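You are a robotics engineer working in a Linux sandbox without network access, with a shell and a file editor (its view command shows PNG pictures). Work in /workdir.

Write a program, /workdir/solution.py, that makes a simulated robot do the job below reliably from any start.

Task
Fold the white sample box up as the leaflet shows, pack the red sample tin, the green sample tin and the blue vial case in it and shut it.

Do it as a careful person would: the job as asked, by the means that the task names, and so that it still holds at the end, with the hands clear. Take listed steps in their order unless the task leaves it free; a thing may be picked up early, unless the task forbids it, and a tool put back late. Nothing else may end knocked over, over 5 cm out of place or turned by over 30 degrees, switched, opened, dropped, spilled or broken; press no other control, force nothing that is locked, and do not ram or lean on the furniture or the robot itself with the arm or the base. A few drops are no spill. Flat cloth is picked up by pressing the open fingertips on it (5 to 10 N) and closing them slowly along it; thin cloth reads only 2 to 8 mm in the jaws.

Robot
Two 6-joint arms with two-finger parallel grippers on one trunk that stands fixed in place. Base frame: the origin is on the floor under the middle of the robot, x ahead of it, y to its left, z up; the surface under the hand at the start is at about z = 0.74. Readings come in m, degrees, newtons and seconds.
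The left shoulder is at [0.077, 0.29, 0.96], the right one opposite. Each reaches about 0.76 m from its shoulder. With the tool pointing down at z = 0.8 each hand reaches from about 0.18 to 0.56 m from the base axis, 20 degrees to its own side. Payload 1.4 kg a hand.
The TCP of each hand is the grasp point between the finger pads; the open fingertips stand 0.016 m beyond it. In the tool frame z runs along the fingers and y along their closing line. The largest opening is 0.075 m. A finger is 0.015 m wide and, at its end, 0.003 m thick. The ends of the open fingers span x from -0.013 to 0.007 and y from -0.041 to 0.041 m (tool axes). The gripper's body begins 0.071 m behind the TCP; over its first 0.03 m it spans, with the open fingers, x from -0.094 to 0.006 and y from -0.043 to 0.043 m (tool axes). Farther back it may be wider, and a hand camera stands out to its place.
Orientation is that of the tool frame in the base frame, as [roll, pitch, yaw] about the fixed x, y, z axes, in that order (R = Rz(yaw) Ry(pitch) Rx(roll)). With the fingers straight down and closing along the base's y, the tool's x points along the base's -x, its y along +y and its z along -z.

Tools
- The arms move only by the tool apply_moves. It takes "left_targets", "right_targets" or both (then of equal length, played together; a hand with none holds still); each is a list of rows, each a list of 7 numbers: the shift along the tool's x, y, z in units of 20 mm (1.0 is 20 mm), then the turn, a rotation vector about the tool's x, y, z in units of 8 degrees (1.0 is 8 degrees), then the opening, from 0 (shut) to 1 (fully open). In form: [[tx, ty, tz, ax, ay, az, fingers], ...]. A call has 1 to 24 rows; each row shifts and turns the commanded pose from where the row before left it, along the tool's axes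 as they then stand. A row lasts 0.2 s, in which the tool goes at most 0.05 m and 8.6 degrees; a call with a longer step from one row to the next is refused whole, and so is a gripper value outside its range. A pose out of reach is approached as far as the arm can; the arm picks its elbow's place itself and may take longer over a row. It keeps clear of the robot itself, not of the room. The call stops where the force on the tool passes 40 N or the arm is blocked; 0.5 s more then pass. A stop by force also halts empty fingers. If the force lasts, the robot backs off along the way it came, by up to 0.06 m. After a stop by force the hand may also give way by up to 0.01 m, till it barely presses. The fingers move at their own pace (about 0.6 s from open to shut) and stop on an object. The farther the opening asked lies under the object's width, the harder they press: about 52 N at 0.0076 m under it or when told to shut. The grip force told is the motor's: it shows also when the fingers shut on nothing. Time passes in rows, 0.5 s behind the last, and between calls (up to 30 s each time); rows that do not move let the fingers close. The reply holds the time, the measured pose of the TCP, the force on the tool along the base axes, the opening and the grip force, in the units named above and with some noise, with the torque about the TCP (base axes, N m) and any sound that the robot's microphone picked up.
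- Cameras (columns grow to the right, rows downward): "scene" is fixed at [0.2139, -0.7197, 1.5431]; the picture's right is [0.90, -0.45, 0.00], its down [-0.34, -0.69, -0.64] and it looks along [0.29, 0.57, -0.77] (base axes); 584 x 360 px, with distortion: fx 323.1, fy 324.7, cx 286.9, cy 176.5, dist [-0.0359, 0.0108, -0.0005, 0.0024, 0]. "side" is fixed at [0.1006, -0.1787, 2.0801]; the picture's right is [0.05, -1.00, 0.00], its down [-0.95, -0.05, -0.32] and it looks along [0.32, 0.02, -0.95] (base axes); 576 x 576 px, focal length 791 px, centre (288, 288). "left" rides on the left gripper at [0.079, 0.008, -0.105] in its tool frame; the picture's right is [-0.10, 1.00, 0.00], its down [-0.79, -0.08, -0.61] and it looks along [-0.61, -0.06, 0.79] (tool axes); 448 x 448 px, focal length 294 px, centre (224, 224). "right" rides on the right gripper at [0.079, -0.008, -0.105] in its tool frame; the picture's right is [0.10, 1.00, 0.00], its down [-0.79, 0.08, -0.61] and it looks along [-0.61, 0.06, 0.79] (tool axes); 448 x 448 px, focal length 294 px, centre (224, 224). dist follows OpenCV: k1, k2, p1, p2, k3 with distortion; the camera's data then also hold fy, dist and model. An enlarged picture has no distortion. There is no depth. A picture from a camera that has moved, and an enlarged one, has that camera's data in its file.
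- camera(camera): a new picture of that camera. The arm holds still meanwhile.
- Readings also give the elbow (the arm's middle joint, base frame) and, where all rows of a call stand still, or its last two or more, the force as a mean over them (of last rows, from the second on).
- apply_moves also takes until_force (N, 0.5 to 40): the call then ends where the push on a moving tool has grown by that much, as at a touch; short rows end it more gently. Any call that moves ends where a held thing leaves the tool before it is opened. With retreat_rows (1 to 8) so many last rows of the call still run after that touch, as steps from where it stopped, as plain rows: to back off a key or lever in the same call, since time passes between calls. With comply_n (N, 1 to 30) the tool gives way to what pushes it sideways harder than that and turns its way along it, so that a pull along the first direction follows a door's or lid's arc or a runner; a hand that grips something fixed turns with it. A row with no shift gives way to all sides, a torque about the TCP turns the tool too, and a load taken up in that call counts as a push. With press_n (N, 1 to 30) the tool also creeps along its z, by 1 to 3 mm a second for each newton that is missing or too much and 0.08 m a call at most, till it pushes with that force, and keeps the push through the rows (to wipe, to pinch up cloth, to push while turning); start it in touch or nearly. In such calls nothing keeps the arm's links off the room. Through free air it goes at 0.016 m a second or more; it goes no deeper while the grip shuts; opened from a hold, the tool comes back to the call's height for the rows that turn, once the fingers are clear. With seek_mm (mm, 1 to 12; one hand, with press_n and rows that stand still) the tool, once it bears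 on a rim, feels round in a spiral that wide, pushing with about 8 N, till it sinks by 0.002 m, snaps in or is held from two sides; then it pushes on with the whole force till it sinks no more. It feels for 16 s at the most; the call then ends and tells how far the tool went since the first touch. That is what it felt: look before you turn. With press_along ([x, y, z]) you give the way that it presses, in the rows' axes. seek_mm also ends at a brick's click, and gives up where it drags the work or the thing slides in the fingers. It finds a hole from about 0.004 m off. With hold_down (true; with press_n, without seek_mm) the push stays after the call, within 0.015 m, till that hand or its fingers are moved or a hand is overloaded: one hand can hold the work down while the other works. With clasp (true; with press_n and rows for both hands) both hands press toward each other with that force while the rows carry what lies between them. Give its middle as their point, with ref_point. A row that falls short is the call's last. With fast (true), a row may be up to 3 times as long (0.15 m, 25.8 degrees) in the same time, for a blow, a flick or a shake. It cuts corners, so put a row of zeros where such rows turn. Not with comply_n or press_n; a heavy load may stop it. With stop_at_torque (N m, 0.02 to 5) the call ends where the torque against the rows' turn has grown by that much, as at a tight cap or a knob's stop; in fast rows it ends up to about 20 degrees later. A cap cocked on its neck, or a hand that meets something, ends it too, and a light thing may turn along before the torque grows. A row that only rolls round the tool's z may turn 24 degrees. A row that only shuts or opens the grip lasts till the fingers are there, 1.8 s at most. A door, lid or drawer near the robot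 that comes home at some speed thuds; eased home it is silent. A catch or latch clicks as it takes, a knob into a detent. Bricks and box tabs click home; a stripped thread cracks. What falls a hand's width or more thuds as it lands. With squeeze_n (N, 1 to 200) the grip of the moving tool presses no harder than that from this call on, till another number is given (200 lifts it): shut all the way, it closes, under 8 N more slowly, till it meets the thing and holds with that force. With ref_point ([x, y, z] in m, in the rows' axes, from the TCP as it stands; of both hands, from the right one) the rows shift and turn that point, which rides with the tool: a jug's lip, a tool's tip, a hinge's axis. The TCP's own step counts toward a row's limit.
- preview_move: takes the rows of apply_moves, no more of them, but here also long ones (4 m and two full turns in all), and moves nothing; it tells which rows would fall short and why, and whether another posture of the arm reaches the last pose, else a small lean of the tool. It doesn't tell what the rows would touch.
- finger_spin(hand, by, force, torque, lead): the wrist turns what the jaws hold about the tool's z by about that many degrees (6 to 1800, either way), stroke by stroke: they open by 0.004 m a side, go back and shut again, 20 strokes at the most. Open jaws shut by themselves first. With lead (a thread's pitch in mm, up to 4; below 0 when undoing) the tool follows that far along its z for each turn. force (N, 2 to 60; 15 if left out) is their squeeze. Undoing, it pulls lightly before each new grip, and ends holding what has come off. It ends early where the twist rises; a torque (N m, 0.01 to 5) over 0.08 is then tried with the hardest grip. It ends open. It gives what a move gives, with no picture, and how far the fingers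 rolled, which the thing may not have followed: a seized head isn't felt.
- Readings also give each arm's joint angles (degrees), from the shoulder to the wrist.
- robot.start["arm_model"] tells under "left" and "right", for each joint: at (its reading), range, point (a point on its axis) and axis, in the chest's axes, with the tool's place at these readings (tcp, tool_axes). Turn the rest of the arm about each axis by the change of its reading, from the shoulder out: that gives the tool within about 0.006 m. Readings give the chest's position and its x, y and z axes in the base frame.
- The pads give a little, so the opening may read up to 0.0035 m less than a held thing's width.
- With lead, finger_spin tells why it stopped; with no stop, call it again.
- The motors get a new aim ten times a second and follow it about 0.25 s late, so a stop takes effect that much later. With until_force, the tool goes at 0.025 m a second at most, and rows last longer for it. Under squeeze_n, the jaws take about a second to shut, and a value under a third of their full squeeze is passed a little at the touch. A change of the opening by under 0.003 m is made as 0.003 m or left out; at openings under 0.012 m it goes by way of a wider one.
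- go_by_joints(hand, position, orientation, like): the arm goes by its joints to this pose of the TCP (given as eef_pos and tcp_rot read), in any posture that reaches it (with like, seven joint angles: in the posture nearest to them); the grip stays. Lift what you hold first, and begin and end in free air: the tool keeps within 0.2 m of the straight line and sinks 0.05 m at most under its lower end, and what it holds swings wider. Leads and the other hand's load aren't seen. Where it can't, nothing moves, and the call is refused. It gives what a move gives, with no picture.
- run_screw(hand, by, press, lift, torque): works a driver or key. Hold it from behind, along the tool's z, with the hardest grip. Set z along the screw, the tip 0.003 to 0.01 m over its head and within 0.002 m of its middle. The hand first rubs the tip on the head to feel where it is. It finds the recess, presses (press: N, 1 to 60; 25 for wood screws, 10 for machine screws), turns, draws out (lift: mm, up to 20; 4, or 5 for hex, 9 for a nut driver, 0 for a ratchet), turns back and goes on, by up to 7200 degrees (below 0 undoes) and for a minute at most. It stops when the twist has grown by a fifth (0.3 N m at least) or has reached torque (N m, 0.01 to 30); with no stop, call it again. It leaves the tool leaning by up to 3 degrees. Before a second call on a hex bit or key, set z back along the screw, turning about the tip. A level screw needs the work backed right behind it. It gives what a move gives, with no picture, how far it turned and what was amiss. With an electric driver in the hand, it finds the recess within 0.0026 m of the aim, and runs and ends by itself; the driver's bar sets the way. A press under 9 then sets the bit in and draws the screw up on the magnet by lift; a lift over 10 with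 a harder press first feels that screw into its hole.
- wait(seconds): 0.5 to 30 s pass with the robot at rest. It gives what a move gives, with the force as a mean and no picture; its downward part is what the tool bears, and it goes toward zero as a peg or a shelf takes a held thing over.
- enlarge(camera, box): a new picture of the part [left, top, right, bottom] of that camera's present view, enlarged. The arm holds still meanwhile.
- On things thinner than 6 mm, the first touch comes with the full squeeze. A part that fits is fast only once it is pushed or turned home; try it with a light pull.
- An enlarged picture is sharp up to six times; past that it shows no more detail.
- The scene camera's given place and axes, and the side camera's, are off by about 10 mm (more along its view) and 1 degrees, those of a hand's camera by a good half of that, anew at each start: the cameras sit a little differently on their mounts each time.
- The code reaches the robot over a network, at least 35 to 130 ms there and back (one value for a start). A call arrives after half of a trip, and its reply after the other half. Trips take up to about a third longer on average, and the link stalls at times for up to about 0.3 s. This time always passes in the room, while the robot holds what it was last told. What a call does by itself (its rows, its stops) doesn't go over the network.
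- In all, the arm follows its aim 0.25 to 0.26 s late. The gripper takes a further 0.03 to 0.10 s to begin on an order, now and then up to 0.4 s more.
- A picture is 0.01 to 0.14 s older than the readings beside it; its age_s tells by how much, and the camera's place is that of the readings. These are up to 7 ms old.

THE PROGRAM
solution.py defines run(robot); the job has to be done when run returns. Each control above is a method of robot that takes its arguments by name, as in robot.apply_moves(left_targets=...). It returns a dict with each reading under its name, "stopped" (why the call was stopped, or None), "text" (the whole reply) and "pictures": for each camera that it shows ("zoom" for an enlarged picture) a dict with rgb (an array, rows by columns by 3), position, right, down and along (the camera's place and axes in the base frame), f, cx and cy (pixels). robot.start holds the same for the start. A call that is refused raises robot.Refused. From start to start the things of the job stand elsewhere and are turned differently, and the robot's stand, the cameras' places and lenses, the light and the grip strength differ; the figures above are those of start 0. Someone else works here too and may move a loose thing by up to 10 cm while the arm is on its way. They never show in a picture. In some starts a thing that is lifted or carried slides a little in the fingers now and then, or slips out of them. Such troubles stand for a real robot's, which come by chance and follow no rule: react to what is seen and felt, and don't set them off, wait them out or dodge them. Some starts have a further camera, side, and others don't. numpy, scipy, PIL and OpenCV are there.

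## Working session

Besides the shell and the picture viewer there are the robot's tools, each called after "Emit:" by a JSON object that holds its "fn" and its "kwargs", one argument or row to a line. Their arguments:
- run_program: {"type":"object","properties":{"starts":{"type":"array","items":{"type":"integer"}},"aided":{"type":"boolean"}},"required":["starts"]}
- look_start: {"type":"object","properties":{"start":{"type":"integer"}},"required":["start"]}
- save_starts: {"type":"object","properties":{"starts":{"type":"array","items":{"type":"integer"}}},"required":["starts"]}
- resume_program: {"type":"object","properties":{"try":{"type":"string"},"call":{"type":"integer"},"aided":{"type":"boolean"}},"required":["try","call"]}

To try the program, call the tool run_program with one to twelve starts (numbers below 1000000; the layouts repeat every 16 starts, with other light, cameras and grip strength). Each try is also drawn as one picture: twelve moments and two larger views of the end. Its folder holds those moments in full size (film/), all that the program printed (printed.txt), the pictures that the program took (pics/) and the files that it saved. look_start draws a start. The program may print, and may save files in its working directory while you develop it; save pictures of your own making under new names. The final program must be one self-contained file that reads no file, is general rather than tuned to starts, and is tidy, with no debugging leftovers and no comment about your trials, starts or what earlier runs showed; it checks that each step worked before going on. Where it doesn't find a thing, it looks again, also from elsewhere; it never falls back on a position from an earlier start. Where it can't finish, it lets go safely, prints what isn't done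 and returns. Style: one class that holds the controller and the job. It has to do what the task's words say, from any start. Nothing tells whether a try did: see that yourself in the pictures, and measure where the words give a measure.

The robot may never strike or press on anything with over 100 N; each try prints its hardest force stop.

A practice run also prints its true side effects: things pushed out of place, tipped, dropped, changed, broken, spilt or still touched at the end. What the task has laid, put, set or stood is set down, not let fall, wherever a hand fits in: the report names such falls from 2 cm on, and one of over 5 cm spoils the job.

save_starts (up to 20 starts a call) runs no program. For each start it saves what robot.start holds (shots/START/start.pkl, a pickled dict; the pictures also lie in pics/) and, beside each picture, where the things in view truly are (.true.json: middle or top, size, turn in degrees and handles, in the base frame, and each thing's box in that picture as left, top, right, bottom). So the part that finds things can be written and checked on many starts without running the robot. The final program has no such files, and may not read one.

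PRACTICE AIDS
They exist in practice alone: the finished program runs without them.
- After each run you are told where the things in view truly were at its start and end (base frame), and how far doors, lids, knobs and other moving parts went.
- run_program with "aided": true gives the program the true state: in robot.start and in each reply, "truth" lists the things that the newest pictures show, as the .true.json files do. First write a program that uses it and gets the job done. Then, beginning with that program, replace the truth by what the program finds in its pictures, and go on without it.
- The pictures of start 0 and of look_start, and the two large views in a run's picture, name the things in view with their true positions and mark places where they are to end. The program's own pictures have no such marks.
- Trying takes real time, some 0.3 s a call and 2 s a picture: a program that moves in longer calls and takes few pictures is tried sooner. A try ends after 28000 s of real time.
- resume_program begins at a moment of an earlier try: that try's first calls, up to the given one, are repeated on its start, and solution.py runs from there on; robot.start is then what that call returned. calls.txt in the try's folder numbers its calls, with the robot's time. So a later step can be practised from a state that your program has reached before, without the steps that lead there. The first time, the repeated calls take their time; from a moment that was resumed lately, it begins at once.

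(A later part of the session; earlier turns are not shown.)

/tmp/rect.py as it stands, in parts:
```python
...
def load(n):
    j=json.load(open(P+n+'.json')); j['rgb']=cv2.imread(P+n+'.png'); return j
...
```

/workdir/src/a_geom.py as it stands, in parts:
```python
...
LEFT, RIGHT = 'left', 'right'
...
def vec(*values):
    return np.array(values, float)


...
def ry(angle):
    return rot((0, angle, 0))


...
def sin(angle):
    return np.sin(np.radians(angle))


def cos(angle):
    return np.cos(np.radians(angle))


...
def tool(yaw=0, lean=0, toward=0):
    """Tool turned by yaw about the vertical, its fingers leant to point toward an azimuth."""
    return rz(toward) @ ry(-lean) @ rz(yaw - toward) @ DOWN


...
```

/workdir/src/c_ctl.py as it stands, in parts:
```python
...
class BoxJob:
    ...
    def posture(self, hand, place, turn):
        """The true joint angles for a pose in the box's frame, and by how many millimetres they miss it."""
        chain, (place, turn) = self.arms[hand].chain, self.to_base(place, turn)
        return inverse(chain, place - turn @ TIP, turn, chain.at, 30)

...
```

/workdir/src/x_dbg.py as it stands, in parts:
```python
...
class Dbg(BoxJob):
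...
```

```bash
cd /workdir && cat src/d_fold.py
```

```text
    # ------------------------------------------------------------ holding and moving the blank

    def hold(self, hand, spot, turn, force=17):
        """Has a hand's shut fingers press the card down at spot, unless they do so already."""
        if self.arms[hand].holds != spot:
            self.park(OTHER[hand])
            self.lift_off(hand)
            self.approach(hand, vec(*spot, 65), turn, 0)
            self.move({hand: [vec(*spot, 25), *landing(vec(*spot, CARD + 1), push(z=-force))]}, step=15)
            self.arms[hand].holds = spot

    def lift_off(self, hand):
        """Takes a hand's load off and raises it above the box's walls."""
        place, other = self.aim(hand)[0], self.aim(RIGHT)[0]
        self.arms[hand].holds = None
        if place[2] < 65:
            paths = {hand: [(None, None, None, push()), vec(*place[:2], 72)]}
            # The right forearm lies over the left wrist.
            if hand == LEFT and other[2] > 65 and norm((other - place)[:2]) < 150:
                paths[RIGHT] = [other + (0, -50, 0)]
            self.move(paths, step=35, rest=1)

    def park(self, hand):
        """Takes a hand out of the other's way."""
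        place, turn = self.to_box(PARKED[hand], DOWN)
        self.lift_off(hand)
        if norm(self.aim(hand)[0] - place) > 25:
            self.move({hand: [(self.aim(hand)[0] + 30 * UP, None, None, push()), (place, turn, FULL_OPENING)]},
                      step=40, swing=8.3)

    def slide(self, goal):
        """Slides the box to goal (x, y in the base frame) under the right hand's fingertips, which slip a little."""
        self.berth, traction = goal, .7
        for stroke in range(5):
            if norm(goal - self.mean[:2]) < 11:
                return True
            self.park(LEFT)
            turn, shift = tool(-self.mean[3]), vec(*(goal - self.mean[:2]), 0) @ self.box_frame()[1]
            for spot in (vec(0, -20, CARD), vec(-30, -30, CARD), vec(-50, -35, CARD), vec(0, -180, CARD)):
                if self.leeway(RIGHT, (spot, turn), (spot + shift / traction, turn)) > 4:
                    break
            if stroke == 0:
                self.approach(RIGHT, spot + 65 * UP, turn, FULL_OPENING)
            start, shift = self.mean[:2].copy(), vec(*(goal - self.mean[:2]), 0) @ self.box_frame()[1]
            along = shift / norm(shift)
            self.move({RIGHT: [spot + 65 * UP, spot + 25 * UP, *landing(spot, push(z=-14))]}, step=18)
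            landed = self.tip(RIGHT)[0]
            self.move({RIGHT: [(None, None, None, push(*(6 * along[:2]), -14)), spot + shift / traction + 4 * along]},
                      step=14, rest=1)
            moved = self.tip(RIGHT)[0] - landed
            self.trace(RIGHT, 'slid')
            self.move({RIGHT: [(landed * UP + (landed + moved) * (1 - UP), None, None, push(z=-8))]})
            self.lift_off(RIGHT)
            self.mean[:2] += traction * (self.box_frame()[1] @ moved)[:2]
            self.loosen_box(4 + .15 * norm(shift), 2 + .03 * norm(shift))
            if not self.look(RIGHT, wide=True).good:
                break
            traction = np.clip(norm(self.mean[:2] - start) / max(norm(moved), 1), .55, 1)
        return norm(goal - self.mean[:2]) < 11

    def moor(self, berth):
        """Slides the box to a berth unless it lies near enough to that to be worked on."""
        self.berth, away = berth, self.mean[:2] - berth
        return (-13 < away[0] < 13 and abs(away[1]) < 28) or self.slide(berth)

    def carry(self, side, goal):
        """Takes the box by a raised side wall and slides it to goal (x, y, yaw in the base frame)."""
        self.berth, start = goal[:2], self.mean[[0, 1, 3]]
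        if norm(goal[:2] - start[:2]) < 10 and abs(goal[2] - start[2]) < 4:
            return True
        self.park(LEFT)
        out, place, turn = rz(CREASES[side][1])[:, 0], vec(*CREASES[side][0], 22), tool(90) @ ry(-12)
        self.approach(RIGHT, place + 6 * out + 50 * UP, turn, 60, {side: 4})
        self.move({RIGHT: [place + 6 * out, (place + 2 * out, None, 25), (place, None, 0)]},
                  step=12, rest=4, squeeze_n=45)
        self.trace(RIGHT, 'gripped')
        if self.width(RIGHT) > .8:
            start = self.mean[[0, 1, 3]]
            count = int(max(norm(goal[:2] - start[:2]) / 15, abs(goal[2] - start[2]) / 3)) + 2
            self.loosen_box(5, 2)
            self.move({RIGHT: [self.to_box(vec(x, y, self.mean[2]) + rz(yaw) @ (place + 2 * UP), rz(yaw) @ turn)
                               for x, y, yaw in np.linspace(start, goal, count)[1:]]}, rest=2)
            self.mean[[0, 1, 3]] = goal
        self.move({RIGHT: [(place + 3 * out, None, 20), (place + 8 * out, None, 50), (), place + 8 * out + 60 * UP]},
                  rest=1, squeeze_n=200)
        self.gauge(RIGHT, side, (70,))
        return norm(goal[:2] - self.mean[:2]) < 16 and abs(goal[2] - self.mean[3]) < 6

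    # ------------------------------------------------------------ folding

    def pinch(self, name):
        """Lifts a flat panel's edge well off the table with one hand.

        One pad is closed against the panel's edge while the other fingertip, pressed on the card, slides
        just over the crease. The hand then rolls about the crease and takes the panel along.
        """
        if self.folds[name] > 13:
            return True
        hand = LEFT if name == 'inner' else RIGHT
        spot, outward, length, slant = CREASES[name]
        out, hinge = rz(outward)[:, 0], vec(*spot, CARD)
        tug = 4 * (outward != 0)    # at the far panels the arm has no force to spare for a tug

        def station(inset, lean, width, opening=None, force=21, share=1., inward=0):
            along = out * cos(lean) + UP * sin(lean)
            return (hinge - inset * out + along * width / 2, tool((outward + 90) % 180, lean, outward) @ ry(-skew),
                    opening or width, push(*(-force * UP - inward * along), at=-along * width / 2 * share))

        if outward == 0 and self.posture(hand, hinge + 22 * out, tool(90))[0][2] < STRETCHED:
            self.slide(self.mean[:2] + (-10, -25))
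        # A lean along the crease can spare the wrist, but it weakens the bite.
        lesser = sorted(product(range(34, 48, 2), (0, 8, 16, 24)), key=lambda way: way[1] - 1.1 * way[0])
        for roll, skew in [(54, 0), (50, 0), *lesser]:
            if self.leeway(hand, station(10, -3, length + 15), station(-3, roll, length - 5)) > 2.5:
                break
        for (tilt, inset), height in zip(np.roll(BITES, -(self.round // 2), 0) + (slant, 0), (85, 55, 55)):
            span = length - 2 + inset
            self.moor(self.berth)
            self.park(OTHER[hand])
            down = station(10, tilt, length + 15, force=15, share=.2)
            self.approach(hand, down[0] + 55 * UP, down[1], FULL_OPENING, {name: 3},
                          self.guesses(name, (20, 40) if self.round else ()), height)
            if self.folds[name] > 18:
                return True
            self.move({hand: [(down[0] + 25 * UP, *down[1:3]), *landing(down[0], down[3])]}, step=15)
            self.move({hand: [station(min(10, width - length + 2), tilt, width, force=15, share=.2)
                              for width in np.linspace(length + 15, span, 6)[1:]]}, rest=1)
            self.move({hand: [station(inset, tilt, span, span + 4, share=.7)]}, rest=1)
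            self.move({hand: [station(inset, tilt, span, span - 8, share=.7, inward=tug)]}, rest=4, squeeze_n=12)
            self.trace(hand, f'bite {name} {roll} {skew} {tilt}')
            lean = 0
            if self.width(hand) > length - 7.5 and self.grip(hand) > 4:
                lean = roll
                self.move({hand: [station(inset, part, span, span - 8, inward=tug)
                                  for part in np.linspace(tilt, roll, 25)[1:]]})
                self.call('wait', seconds=1.5)
                self.trace(hand, 'roll')
            held = lean and self.grip(hand) > 3.5
            # The load comes off first, or the opening jaws would drive the inner fingertip into the card.
            self.move({hand: [station(inset, lean, span, span - 8, 12), (), station(inset, lean, span + 3, span + 4, 10),
                              station(inset, lean, span + 6, span + 11, 10)]}, rest=1)
            free = station(inset, lean, span + 6, span + 11, 0)
            self.move({hand: [free, free[0] + 16 * UP, (down[0] + 60 * UP, down[1], FULL_OPENING)]},
                      step=30, swing=8, rest=1, squeeze_n=200)
            self.loosen_box(4, 1)
            self.folds[name] = set_angle(roll) - 2 if held else min(lean, 10)
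            if self.gauge(hand, name, (0, 20, 40)) > (13 if held else 18):
                return True
        return False

    def sweep(self, name):
        """Pushes a lifted panel far over with a fingertip of the right hand, sets the crease and eases it back."""
        way, (outward, length) = SWEEPS[name], CREASES[name][1:3]
        if self.folds[name] >= way.least:
            return True
        if not self.pinch(name):
            return False
        self.moor(self.berth)
        self.hold(LEFT, *way.holder)
        out, hinge = rz(outward)[:, 0], vec(*way.spot, CARD / 2)

        def station(fold, share=1):
            along, normal = out * cos(fold) + UP * sin(fold), out * sin(fold) - UP * cos(fold)
            force = np.interp(fold, (60, 90, 163), (2.5, 4.5, 7.5)) + way.extra * np.clip((fold - 135) / 20, 0, 1.3)
            force *= share * np.clip((fold - angle) / max(10, angle - 20), 0, 1)
            turn = rot(np.cross(UP, out) * np.interp(fold, (90, 135), (0, way.lean))) @ way.turn
            if fold < 90:
                depth = min(np.interp(fold, (65, 90), (15, 10)), max(length * sin(fold) * .47, 6))
                place, normal = hinge + length * along + CARD / 2 * normal - depth * UP + way.offset * out, out
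            else:
                place = hinge + (length - 10) * along + (CARD / 2 + way.offset * sin(fold)) * normal
            finger = turn[:, 1] * way.opening / 2
            return place - finger, turn, way.opening, push(*(-force * normal), at=finger)

        angle = self.folds[name]
        self.approach(RIGHT, station(angle)[0] + 22 * out + 55 * UP, way.turn, way.opening, {name: 4},
                      self.guesses(name, range(0, 100, 20) if self.round else ()))
        angle = self.folds[name]
        if angle < 9:
            return False
        start, peak = station(angle)[0], way.peak + 4 * (angle > way.least - 12)
        self.move({RIGHT: [start + 22 * out + 20 * UP, start + 18 * out + 11 * UP, start + 15 * out + 7 * UP]},
                  step=12, rest=1)
        self.trace(RIGHT, 'high')
        self.move({RIGHT: [start + 12 * out + 4 * UP, start + 8 * out + 2 * UP, start + 4 * out + UP]},
                  step=12, rest=1, mend=.6)
        self.trace(RIGHT, 'low')
        legs = np.r_[angle, np.linspace(angle + 10, peak, int((peak - angle) / 22) + 2)]
        for first, last in zip(legs, legs[1:]):
            self.move({RIGHT: [station(fold) for fold in np.linspace(first, last, 4)[1:]]}, step=8, mend=.6)
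            self.trace(RIGHT, f'leg {last:.0f}')
            if norm(self.lag(RIGHT)) > 22:
                peak = max(first, angle)
                break
        else:
            self.move({RIGHT: [()]}, rest=19, mend=.6)
            self.trace(RIGHT, 'peak')
        back = max(set_angle(peak) - 20, 10)
        above = station(back)[0] + 8 * out + 50 * UP     # the panel doesn't show edge on, so open jaws then go inward
        easing = [station(fold, 0) for fold in np.linspace(peak, back, 7)]
        self.move({RIGHT: [*easing, above, above - way.opening * out]}, step=15, rest=1)
        self.loosen_box(3, 1.5)
        self.folds[name] = max(set_angle(peak) + 3, angle)
        ears = [ear for ear in NAMES if PANELS[ear][0] == name]
        self.folds.update({ear: min(self.folds[ear], -30) for ear in ears if self.folds[ear] < 20 and peak > 145})
        return self.gauge(RIGHT, name, range(0, 101, 20), **dict.fromkeys(ears, 8)) >= way.least

    def fold_ear(self, which, end):
        """Takes an ear by its faces and turns it in about its crease, while the side wall stays upright."""
        side, ear = which + ' side', f'{which} {end} ear'
        across, along = 1 if which == 'far' else -1, 1 if end == 'front' else -1
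        hand, peak, least = (LEFT, 154, 83) if end == 'front' else (RIGHT, 160, 88)
        if self.folds[ear] >= least:
            return True
        peak += 5 * (self.folds[ear] > least - 12)
        self.hold(OTHER[hand], *(((0, -150), tool(0, 20, 70), 20) if hand == LEFT else ON_BASE))

        def spot(fold, radius=38):
            return vec(across * (86.5 - radius * sin(fold)), along * (78.2 + radius * cos(fold)), 31)

        def station(fold, opening):
            return spot(fold), tool(across * along * (fold - 90)) @ ry(-14 * (across > 0) * fold / peak), opening

        def beside():
            """Where the open jaws come down round the ear."""
            if self.folds[ear] > first:
                return spot(self.folds[ear])
            inward = spot(first + 1) - spot(first - 1)
            return spot(self.folds[ear], 40) + 8 * inward / norm(inward)

        first = next((fold for fold in (0, 8, 16) if self.leeway(hand, station(fold, 0)) > 4), 24)
        self.approach(hand, beside() + 50 * UP, station(max(first, self.folds[ear]), 0)[1], 54, {side: 3, ear: 8},
                      self.guesses(ear, range(-30, 100, 20) if self.round else ()))
        around, first = beside(), max(first, self.folds[ear])
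        self.move({hand: [(around + 25 * UP, station(first, 0)[1]), around + 8 * UP, around]}, step=12, rest=1)
        self.move({hand: [((around + spot(first)) / 2, None, 30), station(first, 12)]}, step=8, rest=1)
        self.clench(hand, 0, 22)
        self.trace(hand, 'ear held')
        held = self.width(hand) > 1.8
        if held:
            self.move({hand: [station(fold, 0) for fold in np.linspace(first, peak, 18)[1:]]}, swing=8)
            self.call('wait', seconds=4)
            self.trace(hand, 'ear peak')
            held = self.width(hand) > 1.8
            self.move({hand: [station(fold, 0) for fold in np.linspace(peak, set_angle(peak) + 3, 8)[1:]]}, swing=8)
            self.folds[ear] = set_angle(peak)
        place = self.aim(hand)[0]   # the ear is looked at from beside it, since it doesn't show edge on
        self.move({hand: [(None, None, 25), (), place + 32 * UP, (place + (0, 45 * along, 55), None, 50)]},
                  rest=1, squeeze_n=200)
        self.loosen_box(2, 1)
        return self.gauge(hand, ear, (72,) if held else range(-30, 100, 20), **{side: 2}) >= least

    def roll_front(self):
        """Raises the front wall, rolls its inner wall over the ears and presses the tabs home."""
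        self.hold(RIGHT, (-40, -10), tool(0, 30, 80))
        if self.folds['front'] > 0:     # the wall has been rolled before, and has sprung back or stuck
            guesses = [dict(zip(WALL, folds)) for folds in ((51, 24, 72), (53, 6, 72), (53, 6, 50), (53, 6, 32),
                                                            (28, 4, 24), (4, 2, 18), (88, 52, 122), (88, 15, 105))]
            self.approach(LEFT, vec(ROLL_X, 165, 105), ROLL_TURN, 0, dict.fromkeys(WALL, 4), guesses, 105)
        else:
            self.approach(LEFT, vec(ROLL_X, 198, 70), ROLL_TURN, 0, {'inner': 4})
        front, top, inner = (self.folds[name] for name in WALL)
        self.folds['front'] = max(front, 1)
        if top + inner < 55:
            self.tumble_wall(max(front, 0), inner)
        else:
            self.embrace_wall(front)
        return self.press_tabs()

    def tumble_wall(self, raised, lifted):
        """Pushes on the lifted inner wall, which raises the front wall first and then goes over and down."""
        def station(front, top, inner, depth, opening, force):
            """One fingertip on the inner wall; a negative opening is the other's gap to the front wall."""
            frame, total = panel_frames({'front': front, 'top': top, 'inner': inner})['inner'], front + top + inner
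            if total < 90:
                place, along = frame[0] @ vec(ROLL_X, 185, 0) + frame[1] + vec(0, 3.5, -depth), vec(0, -1, 0)
            else:
                place, along = frame[0] @ vec(ROLL_X, 183.9 - depth, 0) + frame[1], vec(0, -sin(total), cos(total))
                place = place + vec(0, np.interp(total, (150, 210), (3, 0)), 0)
            opening = opening if opening > 0 else 83.1 - opening - place[1]
            return place + (0, opening / 2, 0), ROLL_TURN, opening, push(*(force * along))

        parts, grip = np.linspace(raised / 97, 1, 17), np.clip(46.4 * sin(lifted) / 2, 6, 10)
        path = [station(97 * part, 13 * min(1, 3 * part), np.interp(part, parts[[0, -1]], (lifted, 58)),
                        np.interp(part, (.2, .5), (grip, 10)), np.interp(part, (.15, .75), (.1, 58)), 3)
                for part in parts]
        start = path[0][0]
        self.move({LEFT: [(start + (0, gap, height), None, path[0][2])
                          for gap, height in ((20, 16), (16, 8), (11, 3), (5, 1))]}, step=12, rest=1, squeeze_n=200)
        self.trace(LEFT, 'low')
        self.move({LEFT: path}, step=10)
        self.trace(LEFT, 'over')
        down = (96, 70, 14, 4), (96, 80, 12, 4), (96, 90, 10, 5), (94, 100, 8, 6), (94, 110, 6, 7), (94, 120, 4, 7)
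        self.move({LEFT: [station(front, 13, inner, 9, -gap, force) for front, inner, gap, force in down]},
                  step=8, rest=1)
        self.trace(LEFT, 'down')

    def embrace_wall(self, raised):
        """One fingertip holds the front wall upright while the other brings the already bent inner wall down."""
        def station(front, tilt, opening, force, press=0):
            along, inward, span = rx(front)[:, 1], rx(front)[:, 2], vec(0, -cos(tilt), sin(tilt))
            return (vec(ROLL_X, 81.6, CARD / 2) + 28 * along - CARD / 2 * inward + opening / 2 * span,
                    rx(-tilt) @ ROLL_TURN, opening,
                    push(*(force * inward), at=-opening / 2 * span) + push(z=-press, at=opening / 2 * span))

        start = station(raised, 42, FULL_OPENING, 0)
        self.move({LEFT: [(start[0] + rx(raised) @ (0, away, -gap), *start[1:3])
                          for away, gap in ((60, 12), (25, 12), (6, 8), (0, 3))]},
                  step=15, rest=1, squeeze_n=200)
        self.trace(LEFT, 'low')
        self.move({LEFT: [station(front, 42, FULL_OPENING, 4) for front in np.linspace(raised, 92, 6)]}, step=10)
        self.move({LEFT: [station(92, 42, 60, 4), station(92, 36, 54, 4)]}, rest=1)
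        self.trace(LEFT, 'over')
        self.move({LEFT: [station(92, tilt, opening, 3, press) for tilt, opening, press in (
            (30, 50, 1), (24, 47, 2), (18, 44, 3), (12, 41, 4), (6, 38, 5), (0, 34, 6))]}, step=8, rest=1)
        self.trace(LEFT, 'down')

    def press_tabs(self):
        """Squeezes the rolled wall between the left hand's fingers and presses it down till its tabs click."""
        self.move({LEFT: [(vec(ROLL_X, 73, 24), ROLL_TURN, 22, push(z=-5))]}, rest=1)
        heard = self.move({LEFT: [(vec(ROLL_X, 78, 24), ROLL_TURN, 0, push(z=-3))]}, rest=4)
        self.trace(LEFT, 'squeezed')
        doubled = self.width(LEFT) < 14
        heard += self.move({LEFT: [(None, None, max(13, self.width(LEFT)))]}, rest=3)
        # The gripper's body now lies over the middle of the ridge and presses it down.
        for height, force in ((20, 6), (16, 12), (14, 18), (12, 24), (12, 24), (11, 26), (10, 27)) if doubled else ():
            heard += self.move({LEFT: [(vec(ROLL_X, 76, height), ROLL_TURN, 13, push(z=-force, at=(110, 0, 35)))]},
                               step=6, rest=2)
            if force > 20:
                heard += self.move({LEFT: [(None, None, 0)]}, rest=4) + self.move({LEFT: [(None, None, 13)]}, rest=3)
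            self.trace(LEFT, 'pressed')
            if heard.count('click') >= 2:
                break
        self.move({LEFT: [(None, None, self.width(LEFT) + 18, push())]}, rest=2)
        self.move({LEFT: [self.aim(LEFT)[0] + 60 * UP]})
        self.loosen_box(3, 1.5)
        if heard.count('click') < 2:
            return False
        self.folds.update(dict.fromkeys((*WALL, 'far side', 'near side', 'far front ear', 'near front ear'), 89.5))
        return True
```

```bash
cd /workdir && cat src/g_job.py; sed -n 200,232p runs/090_start152/calls.txt | cut -c1-260
```

```text
    # ------------------------------------------------------------ the job

    def fixed_views(self):
        return [make_view(self.call('camera', camera=name)['pictures'][name])
                for name in ('side', 'scene') if name in self.cameras]

    def survey(self):
        """Finds the flat blank and the table's edge, and calibrates both hands on the blank."""
        views = self.fixed_views()
        finds = [(view, *find_blank(view)) for view in views]
        finds = [(view, pose) for view, score, pose in finds if score > .5]
        if not finds:
            self.park(RIGHT)
            self.park(LEFT)
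            return False
        self.mean[[0, 1, 3]] = finds[0][1]
        self.cov[:4], self.cov[:, :4] = 0, 0
        self.cov[:4, :4] = np.diag(vec(*[12 if len(finds) > 1 else 25] * 2, 2, 1.5) ** 2)
        margin = max(find_table_edge(*found) for found in finds) if len(finds) == 1 else find_table_edge(*finds[0])
        self.park(LEFT)
        for hand, shoulder, spot, lean in ((RIGHT, SHOULDER * (1, -1), (-20, -40, 90), 0),
                                           (LEFT, SHOULDER, (-30, 130, 120), 25)):
            place, turn = self.to_base(spot + vec(0, -10, 5) * self.round, tool(-15 * self.round, lean, -70))
            place[:2] = shoulder + (place[:2] - shoulder) * min(1, 450 / norm(place[:2] - shoulder))
            self.travel(hand, *self.to_box(place, turn), FULL_OPENING, rest=3)
            if not self.look(hand, wide=True).good:
                return False
            if hand == RIGHT:
                self.park(RIGHT)
        self.edge = min(self.mean[0] - margin, 320)
        return True

    def plan_route(self):
        """Which side wall is raised first and where that is done, where the second is, and where the rest is folded."""
        x, y, yaw = self.mean[[0, 1, 3]]
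        self.edge = min(self.edge, *(item.place[0] - 30 for item in self.items.values()))
        farther = max(self.edge - 296, 0)   # the near creases have to be on the table while they are pressed
        route = Record(first='far side', second='near side', straight=vec(404 + farther, -100 - .6 * farther, 0),
                       bench=vec(max(390, self.edge + 88), -8, 0))
        route.nearer, reachable = vec(404, route.straight[1]), 402
        if yaw > 3 and x > 395:
            route.first, route.second = route.second, route.first
            reachable = max(318 + .6 * yaw, self.edge + 26) - (rz(yaw) @ vec(*CREASES['near side'][0], 0))[0]
        x = min(x, reachable)
        if y < -142:    # on its way to the left the blank has to pass in front of the leaflet
            x, y = min(x, FREE_DEPTH - (SAMPLES[:, 1:3] @ rz(yaw)[0, :2]).max()), -130
        if route.first == 'far side':   # the right hand has to reach beyond it
            beyond, turn = rz(yaw) @ vec(162, -45, 85), rz(yaw) @ SWEEPS['far side'].turn
            while x > 330 and self.leeway(RIGHT, self.to_box(beyond + (x, y, TABLE), turn)) < 5:
                x, y = x - 5, y - 5 * (y > -130)
        route.drawn, route.stage = vec(x, min(y, self.mean[1]), yaw), vec(x, y, yaw)
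        stops = self.mean[[0, 1, 3]], route.drawn, route.stage, route.straight, route.bench
        route.poses = np.vstack([np.linspace(*ends, 6)[1:] for ends in zip(stops, stops[1:])])
        return route

    def recover(self):
        """Puts back what is held, raises both hands and takes their present poses as the commanded ones."""
        for hand in (RIGHT, LEFT):
            with suppress(Mishap):
                if hand == LEFT and self.held:
                    self.move({hand: [(None, None, None, push()), (), ()]})
                else:
                    opening = min(self.width(hand) + 15, FULL_OPENING)
                    self.move({hand: [(None, None, opening, push()), (), ()]}, squeeze_n=200)
            with suppress(Mishap):
                self.move({hand: [self.aim(hand)[0] + np.clip(95 - self.tip(hand)[0][2], 10, 80) * UP]})
            self.arms[hand].holds = None
            self.take_over(hand)
        self.loosen_box(8, 3)
        self.stopped = False
        if self.held:
            place, turn = self.taken_from
            with suppress(Mishap):
                self.travel(LEFT, place + 60 * UP, turn, 0)
                self.set_down(place, turn)
            self.held = None
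            self.recover()

    def part_arms(self):
        """Parks both hands, whichever can get away first."""
        for hand in (RIGHT, LEFT, RIGHT):
            try:
                self.park(hand)
            except Mishap:
                self.recover()

    def relocate(self):
        """Seeks the box from afar once it has been missed."""
        with suppress(Mishap):
            if max(self.folds.values()) < 10:
                self.survey()
            else:
                self.park(RIGHT)
                self.loosen_box(20, 8)
                self.view_lid([{'back': 75, 'lid': 52}, {'back': 56, 'lid': 35}] if self.folds['back'] > 30 else [])
        if self.stopped:
            self.recover()

    def attempt(self, what, step, *arguments, tries=8):
        """Does a step, and does it again till its own check shows that it has worked."""
        trouble = 'its check failed'
        for self.round in range(tries):
            self.trace(None, what)
            try:
                done = step(*arguments)
            except (Mishap, self.robot.Refused) as mishap:
                done, trouble, self.stopped = False, mishap, True
                self.trace(None, f'MISHAP {mishap}')
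                if "robot's body" in str(mishap):
                    self.berth = self.mean[:2] + (18, 0)
            if self.stopped:
                self.recover()
                if 'other arm' in str(trouble):
                    self.part_arms()
            if done:
                return
            if self.lost and self.edge:
                self.relocate()
        raise RuntimeError(f'could not {what}: {trouble}')

    def clearing(self, poses):
        """The steps that take the items out of the way of the box at these poses, the nearest first."""
        for name in sorted(ITEMS, key=lambda name: norm(self.items[name].place[:2] - SHOULDER)):
            yield f'move the {name} out of the way', self.clear_away, name, poses

    def steps(self):
        """The job's steps in their order: what each is, its method and its arguments."""
        yield 'find the blank', self.survey
        yield 'find the items', self.review
        route = self.plan_route()
        yield from self.clearing(route.poses)
        yield 'draw the blank near', self.slide, route.drawn[:2]
        yield 'slide the blank along the table', self.slide, route.stage[:2]
        yield f'raise the {route.first}', self.sweep, route.first
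        yield 'set the box straight', self.carry, route.first, route.straight
        for name in ('near side', 'near wing'):
            yield f'break the crease of the {name}', self.pinch, name
        yield 'draw the box within reach', self.moor, route.nearer
        for name in ('far side', 'far wing', 'flap'):
            yield f'break the crease of the {name}', self.pinch, name
        for name in (route.second, route.first):
            yield f'raise the {name}', self.sweep, name
        yield 'find the items again', self.review
        yield from self.clearing(np.linspace(route.straight, route.bench, 6))
        yield 'bring the box toward the left hand', self.carry, 'near side', route.bench
        yield 'break the crease of the inner wall', self.pinch, 'inner'
        for end in ('back', 'front'):
            for which in ('far', 'near'):
                yield f'fold in the {which} {end} ear', self.fold_ear, which, end
        yield 'roll the front wall over the ears', self.roll_front
        for name in ('near wing', 'far wing', 'flap'):
            yield f'fold the {name}', self.sweep, name
        yield 'raise the lid', self.raise_lid
        for name in ITEMS:
            yield f'pack the {name}', self.pack, name
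        yield 'see that all is in the box', self.check_contents
        yield 'shut the lid', self.shut_lid

    def undone(self):
        """What is left of the job while the lid is not shut."""
        if self.folds['back'] < 30:
            yield 'folding the box up'
        yield from (f'packing the {name}' for name in ITEMS if name not in self.items or not self.in_box(name))
        yield 'shutting the lid'

    def work(self):
        """Does the job; whatever ends it, the hands let go and move clear."""
        try:
            for hand in self.arms:
                self.take_over(hand)
            for what, step, *arguments in self.steps():
                self.attempt(what, step, *arguments)
            print('The box is folded, packed and shut.')
        except Exception as trouble:
            print(f'Stopped: {trouble}. Not done: {", ".join(self.undone())}.')
        with suppress(self.robot.Refused):
            self.recover()
            self.part_arms()
200 425.9 s wait
201 429.4 s apply_moves
202 431.8 s apply_moves
203 431.9 s camera
204 434.1 s apply_moves
205 436.7 s apply_moves
206 439.1 s apply_moves
207 439.2 s camera
208 443.5 s apply_moves
209 445.4 s apply_moves
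210 446.8 s apply_moves
211 447.6 s go_by_joints
212 448.7 s apply_moves
213 449.5 s apply_moves
214 450.3 s go_by_joints
215 452.1 s apply_moves
216 452.2 s camera
217 456.6 s apply_moves
218 460.6 s apply_moves
219 463.7 s wait
220 463.8 s camera
221 466.5 s apply_moves
222 467.9 s apply_moves
223 468.7 s go_by_joints
224 470.1 s apply_moves
225 470.9 s go_by_joints
226 472.1 s apply_moves
227 473.5 s apply_moves
228 474.3 s apply_moves
229 475.1 s go_by_joints
230 476.3 s apply_moves
231 477.1 s go_by_joints
232 478.4 s apply_moves
```

```bash
cd /workdir && cat src/x_dbg.py | head -100; cat dry2.py | head -60; sed -n 1,120p src/a_geom.py
```

```text
np.set_printoptions(precision=1, suppress=True, linewidth=200)
TRUE_NAMES = {'right side': 'near side', 'left side': 'far side', 'right back ear': 'near back ear', 'left back ear': 'far back ear',
  'right front ear': 'near front ear', 'left front ear': 'far front ear', 'front wall': 'front', 'wall top': 'top', 'inner wall': 'inner',
  'back wall': 'back', 'lid': 'lid', 'right lid wing': 'near wing', 'left lid wing': 'far wing', 'lid flap': 'flap'}
def log(*a):
    with open('dbg.txt', 'a') as f: print(*a, file=f)
def short(n): return ''.join(w[0] for w in n.split()) if ' ' in n else n
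class Dbg(BoxJob):
    n = 0; truth = None
    def call(s, control, **k):
        r = BoxJob.call(s, control, **k); s.n += 1; s.truth = r.get('truth', s.truth)
        if 'left_eef_pos' in r:
            for l in r['text'].split('\n'):
                if l.strip() and not l.startswith(('time_s', 'left_', 'right_', 'chest', 'left joints', 'right joints', 'stops so far')): log('   MSG', s.n, l[:200])
            if control == 'apply_moves':
                with open('joints.txt', 'a') as f:
                    for h, a in s.arms.items():
                        if h+'_targets' in k: print(s.n, int(h == RIGHT), *np.round(np.r_[a.q, s.read_joints(h)-a.q, a.drag, a.strain, a.trim], 3), file=f)
        return r
    def mark(s, tag):
        import pickle
        d = {k: v for k, v in s.__dict__.items() if k not in ('robot', 'state', 'v0')}
        d['pics0'] = {c: {k: (np.zeros(np.shape(v), np.uint8) if k == 'rgb' else v) for k, v in p.items()} for c, p in getattr(s, 'pics0', None).items()}
        d['state0'] = {k: v for k, v in s.state.items() if k != 'pictures'}
        pickle.dump(d, open(f'mark_{tag}.pkl', 'wb')); log(f'MARK {tag} call {s.n} t={s.state["time_s"]:.0f}')
    @classmethod
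    def make(c, robot):
        if 'SAVED' not in globals():
            s = c(robot); s.pics0 = robot.start['pictures']; return s
        import pickle, base64, zlib
        s = c.__new__(c); s.__dict__.update(pickle.loads(zlib.decompress(base64.b64decode(SAVED)))); s.robot = robot; s.state = robot.start
        for a in s.arms.values(): a.trim = getattr(a, 'trim', np.zeros(6))
        s.round = 0; s.stopped = s.lost = False
        if not hasattr(s, 'berth'): s.berth = s.mean[:2].copy()
        if 'left_eef_pos' not in s.state: s.call('wait', seconds=.5)
        return s
    def tfolds(s):
        return {TRUE_NAMES.get(t['name'][17:], t['name'][17:]): t['now'] for t in s.truth or [] if 'now' in t and t['name'].startswith('white sample box')}
    def tbox(s):
        for t in s.truth or []:
            if t['name'] == 'white sample box': return vec(t['centre'][0]*1000, t['centre'][1]*1000, t['centre'][2]*1000-1.5, (t['yaw'] % 360)-180, t['tilt'])
    def from_truth(s):
        s.truth = s.truth or s.robot.start['truth']; b = s.tbox(); s.mean[[0, 1, 3]] = b[[0, 1, 3]]; s.folds.update(s.tfolds())
        s.cov[:4, :] = 0; s.cov[:, :4] = 0; s.cov[:4, :4] = np.diag(vec(1, 1, .5, .5)**2)
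    def ang(s):
        b = s.tbox(); o = ' '.join(f'{short(k)}={v:.0f}' for k, v in sorted(s.tfolds().items()) if abs(v) > .7 and (abs(v-89.6) > 1.5 or k in ('lid', 'back', 'flap')))
        return o + ('' if b is None else f' | d {b[:4]-s.mean[:4]} t{b[4]:.0f}'.replace('  ', ' '))
    def say(s, h, tag=''):
        p, R = s.tip(h); a = s.aim(h)
        log(s.n, tag, h[0], p, 'e', p-a[0], 'r', rotvec(R@a[1].T), 'F', vec(*s.state[h+'_wrist_force'])@s.box_frame()[1], 'w', round(s.state[h+'_width']*1000, 1), 'g', round(s.state[h+'_grip_force']), s.ang())
    def look(s, h, loose=None, guesses=({},), wide=False):
        import pickle
        pickle.dump((h, loose, guesses, {k: v for k, v in s.__dict__.items() if k in ('mean', 'cov', 'folds', 'arms')}, {k: v for k, v in s.state.items() if k != 'pictures'}), open(f'look{s.n+1:03d}.pkl', 'wb'))
        p0, R0 = s.tip(h); f = BoxJob.look(s, h, loose, guesses, wide)
        if f is None: log(s.n, 'look', h, 'no eye'); return f
        p, R = s.tip(h)
        log(s.n, 'look', h[0], 'ok' if f.good else 'BAD', len(f.fitting), '-', len(f.missing), 'dp', p-p0, 'dr', rotvec(R@R0.T), ' '.join(f'{short(k)}={s.folds[k]:.0f}{support(f, k)}' for k in loose or {}))
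        im = cv2.resize(np.ascontiguousarray(f.view.rgb[..., ::-1]), None, fx=2, fy=2, interpolation=cv2.INTER_CUBIC)
        T, E = s.camera_pose(h, s.arms[h].seen_at); E, T = s.to_box(E, T); m = match_edges(f.view, f.folds, T, E, 3)
        for pts, col, r in ((project(f.view, (edge_points(panel_frames(f.folds), E, m.shown)[0]-E)@T), (0, 0, 255), 6), (m.pixels, (0, 255, 0), 4)):
            for u in pts: cv2.circle(im, tuple(int(round(a)) for a in ((u+.5)*2-.5)*4), r, col, -1, cv2.LINE_AA, 2)
        cv2.imwrite(f'fit{s.n:03d}.jpg', im)
        return f
    def zoom(s, cam, p=(0, 0, 20), size=330):
        v = make_view(s.pics0[cam]) if not hasattr(s, 'v0') or cam not in s.v0 else s.v0[cam]
        s.v0 = {**getattr(s, 'v0', {}), cam: v}
        c = (s.to_base(vec(*p), np.eye(3))[0]-v.eye)@v.turn; uv = project(v, c); r = size/2*v.focal[0]/c[2]; uv = np.clip(uv, r, v.size-r)
        return s.call('enlarge', camera=cam, box=[int(uv[0]-r), int(uv[1]-r), int(uv[0]+r), int(uv[1]+r)])
    def titem(s, n):
        for t in s.truth or []:
            if t['name'] == n: return vec(t['centre'][0]*1000, t['centre'][1]*1000, t['centre'][2]*1000-750.5, t['yaw'], t['tilt'])
    def trace(s, h, tag):
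        if h is None:
            log('==', s.n, f't={s.state["time_s"]:.0f}', tag, s.ang())
            if tag.startswith('MISHAP'): print(' ', s.n, s.last, tag[:150])
            elif tag == getattr(s, 'last', None): print(' ', s.n, 'again:', tag)
            else: s.last = tag
        elif isinstance(tag, dict):
            log(s.n, 'items', *(f'{n[0]} {f.place} y{f.yaw%180:.0f} m{f.misfit:.1f} T{s.titem(n)};' for n, f in tag.items() if f))
        else: s.say(h, tag)
    def go(s, until=None):
        try:
            if not hasattr(s, 'todo'):
                for h in s.arms: s.take_over(h)
                g = s.steps()
                for _ in range(2):
                    what, step, *a = next(g); s.attempt(what, step, *a)
                s.todo = [(k+2, what, step.__name__, a) for k, (what, step, *a) in enumerate(g)]
                log('edge', s.edge, 'route', s.plan_route())
            while s.todo and s.todo[0][0] != until:
                k, what, step, a = s.todo[0]; s.mark(k); s.last = None
                s.attempt(what, getattr(s, step), *a); s.todo.pop(0)
            s.mark(until or 'end')
            print('DONE', f't={s.state["time_s"]:.0f}', s.ang())
        except (RuntimeError, s.robot.Refused) as trouble:
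            print('FAILED', s.n, getattr(s, 'todo', [[0]])[0][0], trouble, s.ang())
        if until is None:
            with suppress(Mishap, s.robot.Refused): s.recover(); s.park(RIGHT)
src = open('/workdir/dry.py').read(); exec(src[:src.index('for n in map(int')])
if sys.argv[1] == 'stats':
    for n in range(16):
        s = Dry(n); b = s.T['white sample box']; e = {10: 312}.get(n, s.edge)
        print(n, e, round(b['centre'][0]*1000 - e), round(b['centre'][1]*1000), round(b['yaw'] % 360 - 180), [tuple((t.place[:2] - (e, 0)).round().astype(int)) for t in s.true.values()])
    sys.exit()
for seed in range(int(sys.argv[1]), int(sys.argv[2])):
    r = np.random.default_rng(seed); s = Dry(seed % 16); e = r.choice([212, 262, 312]); s.edge = e
    pose = vec(min(e + r.uniform(135, 240), 530), r.uniform(-350, -20), r.uniform(-30, 30))
    s.T['white sample box'] = dict(centre=pose[:2] / 1000, yaw=pose[2] + 180); spots = []
    pts = pose[:2] + SAMPLES[:, 1:3] @ rz(pose[2])[:2, :2].T; hull = cv2.convexHull(pts.astype(np.float32))
    while len(spots) < 3:
        p = vec(min(e + r.uniform(45, 400), 665), r.uniform(-40, 300))
        if cv2.pointPolygonTest(hull, tuple(map(float, p)), True) < -40 and all(norm(p - o) > 72 for o in spots): spots.append(p)
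    s.true = {k: Record(place=vec(*p, 0), yaw=r.uniform(-180, 180), misfit=0) for k, p in zip(ITEMS, spots)}
    out = []
    for what, step, *a in s.steps():
        s.reset()
        try: ok = step(*a); ok = ok or step(*a) or step(*a)
        except Mishap as m: ok = f'{m} {s.at} {s.mean[:4]}'
        if s.rows and (ok is not True and ok is not np.True_ or s.low[0] < -1 or s.gap < 100 or s.wx < 205): out.append(f'  {what[:34]} {ok} low {s.low[0]:.0f} {s.low[1:]} gap {s.gap:.0f} wx {s.wx:.0f}{s.notes}'.replace('array', ''))
        if what == 'bring the box toward the left hand' and seed % 8: break
    print(seed, e, pose.round(), *[p.round() for p in spots], *(['\n' + '\n'.join(out)] if out else ['ok']), flush=True)
"""Folds the sample box, packs the two tins and the vial case in it and shuts it.

All work is planned in the box's frame, in millimetres and degrees: X across the box (away from
the robot), Y toward the front wall, Z up from the table. The arms' readings are several degrees
off, so each hand is calibrated on the way by fitting a model of the box to its camera's pictures.
"""
import re
from collections import namedtuple
from contextlib import suppress
from functools import partial
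from itertools import product
from types import SimpleNamespace as Record

import cv2
import numpy as np
from scipy.ndimage import map_coordinates
from scipy.optimize import least_squares
from scipy.spatial.transform import Rotation

LEFT, RIGHT = 'left', 'right'
OTHER = {LEFT: RIGHT, RIGHT: LEFT}


def vec(*values):
    return np.array(values, float)


def rot(vector):
    """Matrix of a rotation vector in degrees."""
    return cv2.Rodrigues(np.radians(np.array(vector, float)))[0]


def rotvec(matrix):
    """Rotation vector of a matrix, in degrees."""
    return np.degrees(Rotation.from_matrix(matrix).as_rotvec())


def rx(angle):
    return rot((angle, 0, 0))


def ry(angle):
    return rot((0, angle, 0))


def rz(angle):
    return rot((0, 0, angle))


def sin(angle):
    return np.sin(np.radians(angle))


def cos(angle):
    return np.cos(np.radians(angle))


def norm(vector):
    return float(np.linalg.norm(vector))


# ---------------------------------------------------------------- the arms

JOINTS = [0, 1, 3, 4, 5, 6]                     # the third of the seven readings is no joint
USUAL_TORQUES = vec(0, 10.5, 4.8, .3, 0, 0)     # of the arm's weight, N m
DEAD_BAND = vec(.33, 1.3, .75, .62, .65, .65)   # lag of each joint by friction, degrees
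LOADED_BAND = vec(0, .1, 0, 0, 0, 0)            # and what each further N m adds to it
STIFFNESS = np.radians(vec(80, 80, 80, 10, 10, 10))  # of each joint's servo, N m a degree
TIP = vec(0, 0, 16)                             # the fingers' end, from the TCP
FULL_OPENING = 75.
DOWN = np.diag([-1., 1, -1])
UP = vec(0, 0, 1)


def tool(yaw=0, lean=0, toward=0):
    """Tool turned by yaw about the vertical, its fingers leant to point toward an azimuth."""
    return rz(toward) @ ry(-lean) @ rz(yaw - toward) @ DOWN


def push(x=0, y=0, z=0, at=(0, 0, 0)):
    """The load (N and N m) of a force that the hand exerts at an offset from the fingers' end."""
    return np.r_[x, y, z, np.cross(at, (x, y, z)) / 1000]


def landing(place, load):
    """Stations that bring the fingers down gently on a place and then build up a load."""
    return [*(place + height * UP for height in (14, 10, 7, 5, 3, 1.5, 0)),
            *((None, None, None, load * part) for part in (.04, .08, .13, .2, .35, 1))]


def make_chain(model, chest):
    axes = np.array(model['axis'])[JOINTS]
    return Record(at=np.array(model['at'])[JOINTS], range=np.array(model['range'])[JOINTS].T,
                  points=(np.array(model['point'])[JOINTS] + chest) * 1000,
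                  axes=axes / np.linalg.norm(axes, axis=1)[:, None],
                  tcp=(np.array(model['tcp']) + chest) * 1000,
                  turn=Rotation.from_matrix(np.array(model['tool_axes']).T).as_matrix())


def forward(chain, q):
    """TCP, tool axes, Jacobian (mm and degrees per degree) and the joints' places."""
    turn, shift, points, axes = np.eye(3), np.zeros(3), np.zeros((6, 3)), np.zeros((6, 3))
    for i, angle in enumerate(q - chain.at):
        points[i], axes[i] = turn @ chain.points[i] + shift, turn @ chain.axes[i]
        turn = turn @ rot(chain.axes[i] * angle)
        shift = points[i] - turn @ chain.points[i]
    tcp = turn @ chain.tcp + shift
    return tcp, turn @ chain.turn, np.vstack([np.radians(np.cross(axes, tcp - points)).T, axes.T]), points


def inverse(chain, tcp, turn, q, slack=0):
    """Joint angles near q for a pose, and by how many millimetres they miss it."""
    weight = vec(1, 1, 1, 3, 3, 3)
    for _ in range(40):
        place, axes, jacobian, _ = forward(chain, q)
        error = np.r_[tcp - place, rotvec(turn @ axes.T)] * weight
        if np.abs(error).max() < .01:
            break
        jacobian = jacobian * weight[:, None]
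        step = np.linalg.solve(jacobian.T @ jacobian + .02 * np.eye(6), jacobian.T @ error)
```

```bash
cd /workdir && sed -n 120,140p src/a_geom.py; cat dry.py | head -50; cat > t3.py <<'E'
import pickle, sys
src = ''.join(open(f'src/{n}.py').read() for n in 'a_geom b_vision c_ctl d_fold e_lid f_items g_job x_dbg'.split()); exec(src)
d = pickle.load(open('runs/090_start152/mark_25.pkl', 'rb')); s = Dbg.__new__(Dbg); s.__dict__.update(d); s.state = d['state0']
print(s.mean[:4], s.edge, s.arms[LEFT].chain.range)
def st(across, along, fold, peak, z=31):
    return vec(across * (86.5 - 38 * sin(fold)), along * (78.2 + 38 * cos(fold)), z), tool(across * along * (fold - 90)) @ ry(-14 * (across > 0) * fold / peak)
for x, y in ((390,-8),(400,-8),(408,-8),(410,-15),(416,-21)):
    s.mean[:2] = x, y
    for hand, along, peak in ((LEFT,1,154),(RIGHT,-1,160)):
        o = []
        for fold, z in ((-40,96),(-40,31),(0,96),(0,31),(30,31),(90,31),(154,31)):
            p, R = st(1, along, fold, peak, z); R = st(1, along, max(fold,0), peak, z)[1]
            q, miss = s.posture(hand, p, R); o.append(f'{q[2]:.0f}/{miss:.0f}')
        print(x, y, hand, *o)
E
python3 t3.py
```

```text
        step = np.linalg.solve(jacobian.T @ jacobian + .02 * np.eye(6), jacobian.T @ error)
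        q = np.clip(q + step * min(1, 10 / np.abs(step).max()), chain.range[0] - slack, chain.range[1] + slack)
    return q, norm(error)


def gravity_torques(chain, q):
    """Rough weight torque on each joint (N m); the joints' flex and play follow it."""
    tcp, turn, jacobian, points = forward(chain, q)
    masses = [(1, 1.3, points[1:3].mean(0)), (2, 1., points[2:4].mean(0)), (3, .45, points[3:5].mean(0)),
              (4, .4, points[5]), (5, .6, tcp + turn @ vec(-40, 0, -90))]
    return np.array([sum(np.cross(place - points[j], vec(0, 0, -.00981 * mass)) @ jacobian[3:, j]
                         for link, mass, place in masses if link >= j) for j in range(6)])


# ---------------------------------------------------------------- the box

CARD = 3.


def set_angle(peak):
    """The angle that a crease keeps after it was held at peak for some seconds."""
"dry run of the whole job with perfect kinematics: least joint margin, wrist distance and wrist x for each step"
exec(open('/workdir/off.py').read())
EDGE={0:312,2:312,7:312,8:312,1:262,3:262,4:262,5:262,11:262,14:262}
class Dry(BoxJob):
    def __init__(s,n):
        st=pickle.load(open(f'shots/{n}/start.pkl','rb')); BoxJob.__init__(s,Record(start=st,Refused=KeyError)); s.n=n; s.T={}
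        for f in glob.glob(f'shots/{n}/pics/*.true.json'):
            j=json.load(open(f)); j=j if isinstance(j,list) else j.get('things',j)
            for t in j: s.T.setdefault(t['name'],t)
        s.true={k:Record(place=vec(*s.T[k]['centre'][:2],0)*1000,yaw=s.T[k]['yaw'],misfit=0) for k in ITEMS}; s.edge=EDGE.get(n%16,212); s.reset()
    def find_mount(s,h,v): BoxJob.find_mount(s,h,v); s.arms[h].eye=s.arms[h].mount.eye
    def reset(s): s.low=(99,); s.gap=999; s.wx=999; s.rows=0; s.notes=''
    def call(s,c,**k):
        s.rows+=len(k.get('left_targets',k.get('right_targets',[])))+3+k.get('seconds',0)*5
        return {'stopped':None,'text':'click click'}
    def read_joints(s,h): return getattr(s.arms[h],'q',s.arms[h].chain.at)
    def read_pose(s,h): return forward(s.arms[h].chain,s.read_joints(h))[:2]
    def width(s,h): return ITEMS[s.held].width if s.held and h==LEFT else 46
    def has(s,n): return True
    def grip(s,h): return 20
    def trace(s,h,t):
        if str(t).startswith('bite') and ' 54 0' not in t: s.notes+=' '+t
    def fixed_views(s): return []
    def command_for(s,arm,place,turn,load):
        s.at=(place.round(),arm.q.round()); r=BoxJob.command_for(s,arm,place,turn,load); q=arm.q; c=arm.chain
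        m=np.r_[np.minimum(q-c.range[0],c.range[1]-q),(q[2]-25)/2]; h='L' if arm is s.arms[LEFT] else 'R'
        if m.min()<s.low[0]: s.low=(m.min(),h+str(m.argmin()),place.round())
        W=[forward(a.chain,a.q)[3][4] for a in s.arms.values()]; s.gap=min(s.gap,norm(W[0]-W[1])); s.wx=min(s.wx,forward(c,q)[3][4][0])
        return r
    def look(s,h,loose=None,guesses=({},),wide=False):
        s.folds.update(guesses[0])
        for k in loose or {}:
            if 'ear' in k and s.folds[k]>60: s.folds[k]=max(s.folds[k],90)
        return Record(good=True,view=None)
    def see_items(s):
        for k in ITEMS: s.items.setdefault(k,s.true[k])
        return dict(s.items)
    def set_down(s,place,turn):
        n=s.held; r=BoxJob.set_down(s,place,turn); s.items[n].yaw=np.degrees(np.arctan2(-turn[1,0],-turn[0,0]))+s.mean[3]; s.notes+=f' put {s.items[n].place[:2].round()}'; return r
    def draw_near(s,n,p):
        a=s.items[n].place[:2]; t=s.touch_for(n)[1]; BoxJob.draw_near(s,n,p); s.notes+=f' draw {a}->{s.items[n].place[:2].round()} lean {np.degrees(np.arccos(-t[2,2])):.0f}'
    def survey(s):
        b=s.T['white sample box']; pose=(b['centre'][0]*1000,b['centre'][1]*1000,b['yaw']%360-180)
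        s.fixed_views=lambda:[None]; globals()['find_blank']=lambda v:(1,pose); globals()['find_table_edge']=lambda v,p:p[0]-s.edge
        return BoxJob.survey(s)
find_item=lambda *a:None
for n in map(int,sys.argv[2:]):
    s=Dry(n); tot=0; print('== layout',n,LAY[n][:2]*1000,np.degrees(LAY[n][2]).round(),'edge',s.edge)
    for what,step,*a in s.steps():
        s.reset()
[410.  -14.2 741.9  -0.7] 320 [[-148.  -88.    2.  -88.    2. -118.]
 [ 173.  118.  175.   88.  178.  118.]]
390 -8 left 39/0 50/0 58/0 65/0 69/0 79/0 64/0
390 -8 right 47/0 57/0 63/0 70/0 73/0 82/0 69/0
400 -8 left 28/0 43/0 52/0 61/0 65/0 75/0 59/0
400 -8 right 40/0 51/0 58/0 66/0 69/0 79/0 65/0
408 -8 left 14/2 37/0 47/0 57/0 61/0 72/0 55/0
408 -8 right 32/0 46/0 54/0 62/0 66/0 76/0 61/0
410 -15 left 7/5 30/0 43/0 53/0 58/0 69/0 52/0
410 -15 right 34/0 47/0 55/0 63/0 67/0 76/0 62/0
416 -21 left 12/10 14/2 36/0 48/0 53/0 65/0 45/0
416 -21 right 30/0 44/0 53/0 61/0 65/0 75/0 61/0
```

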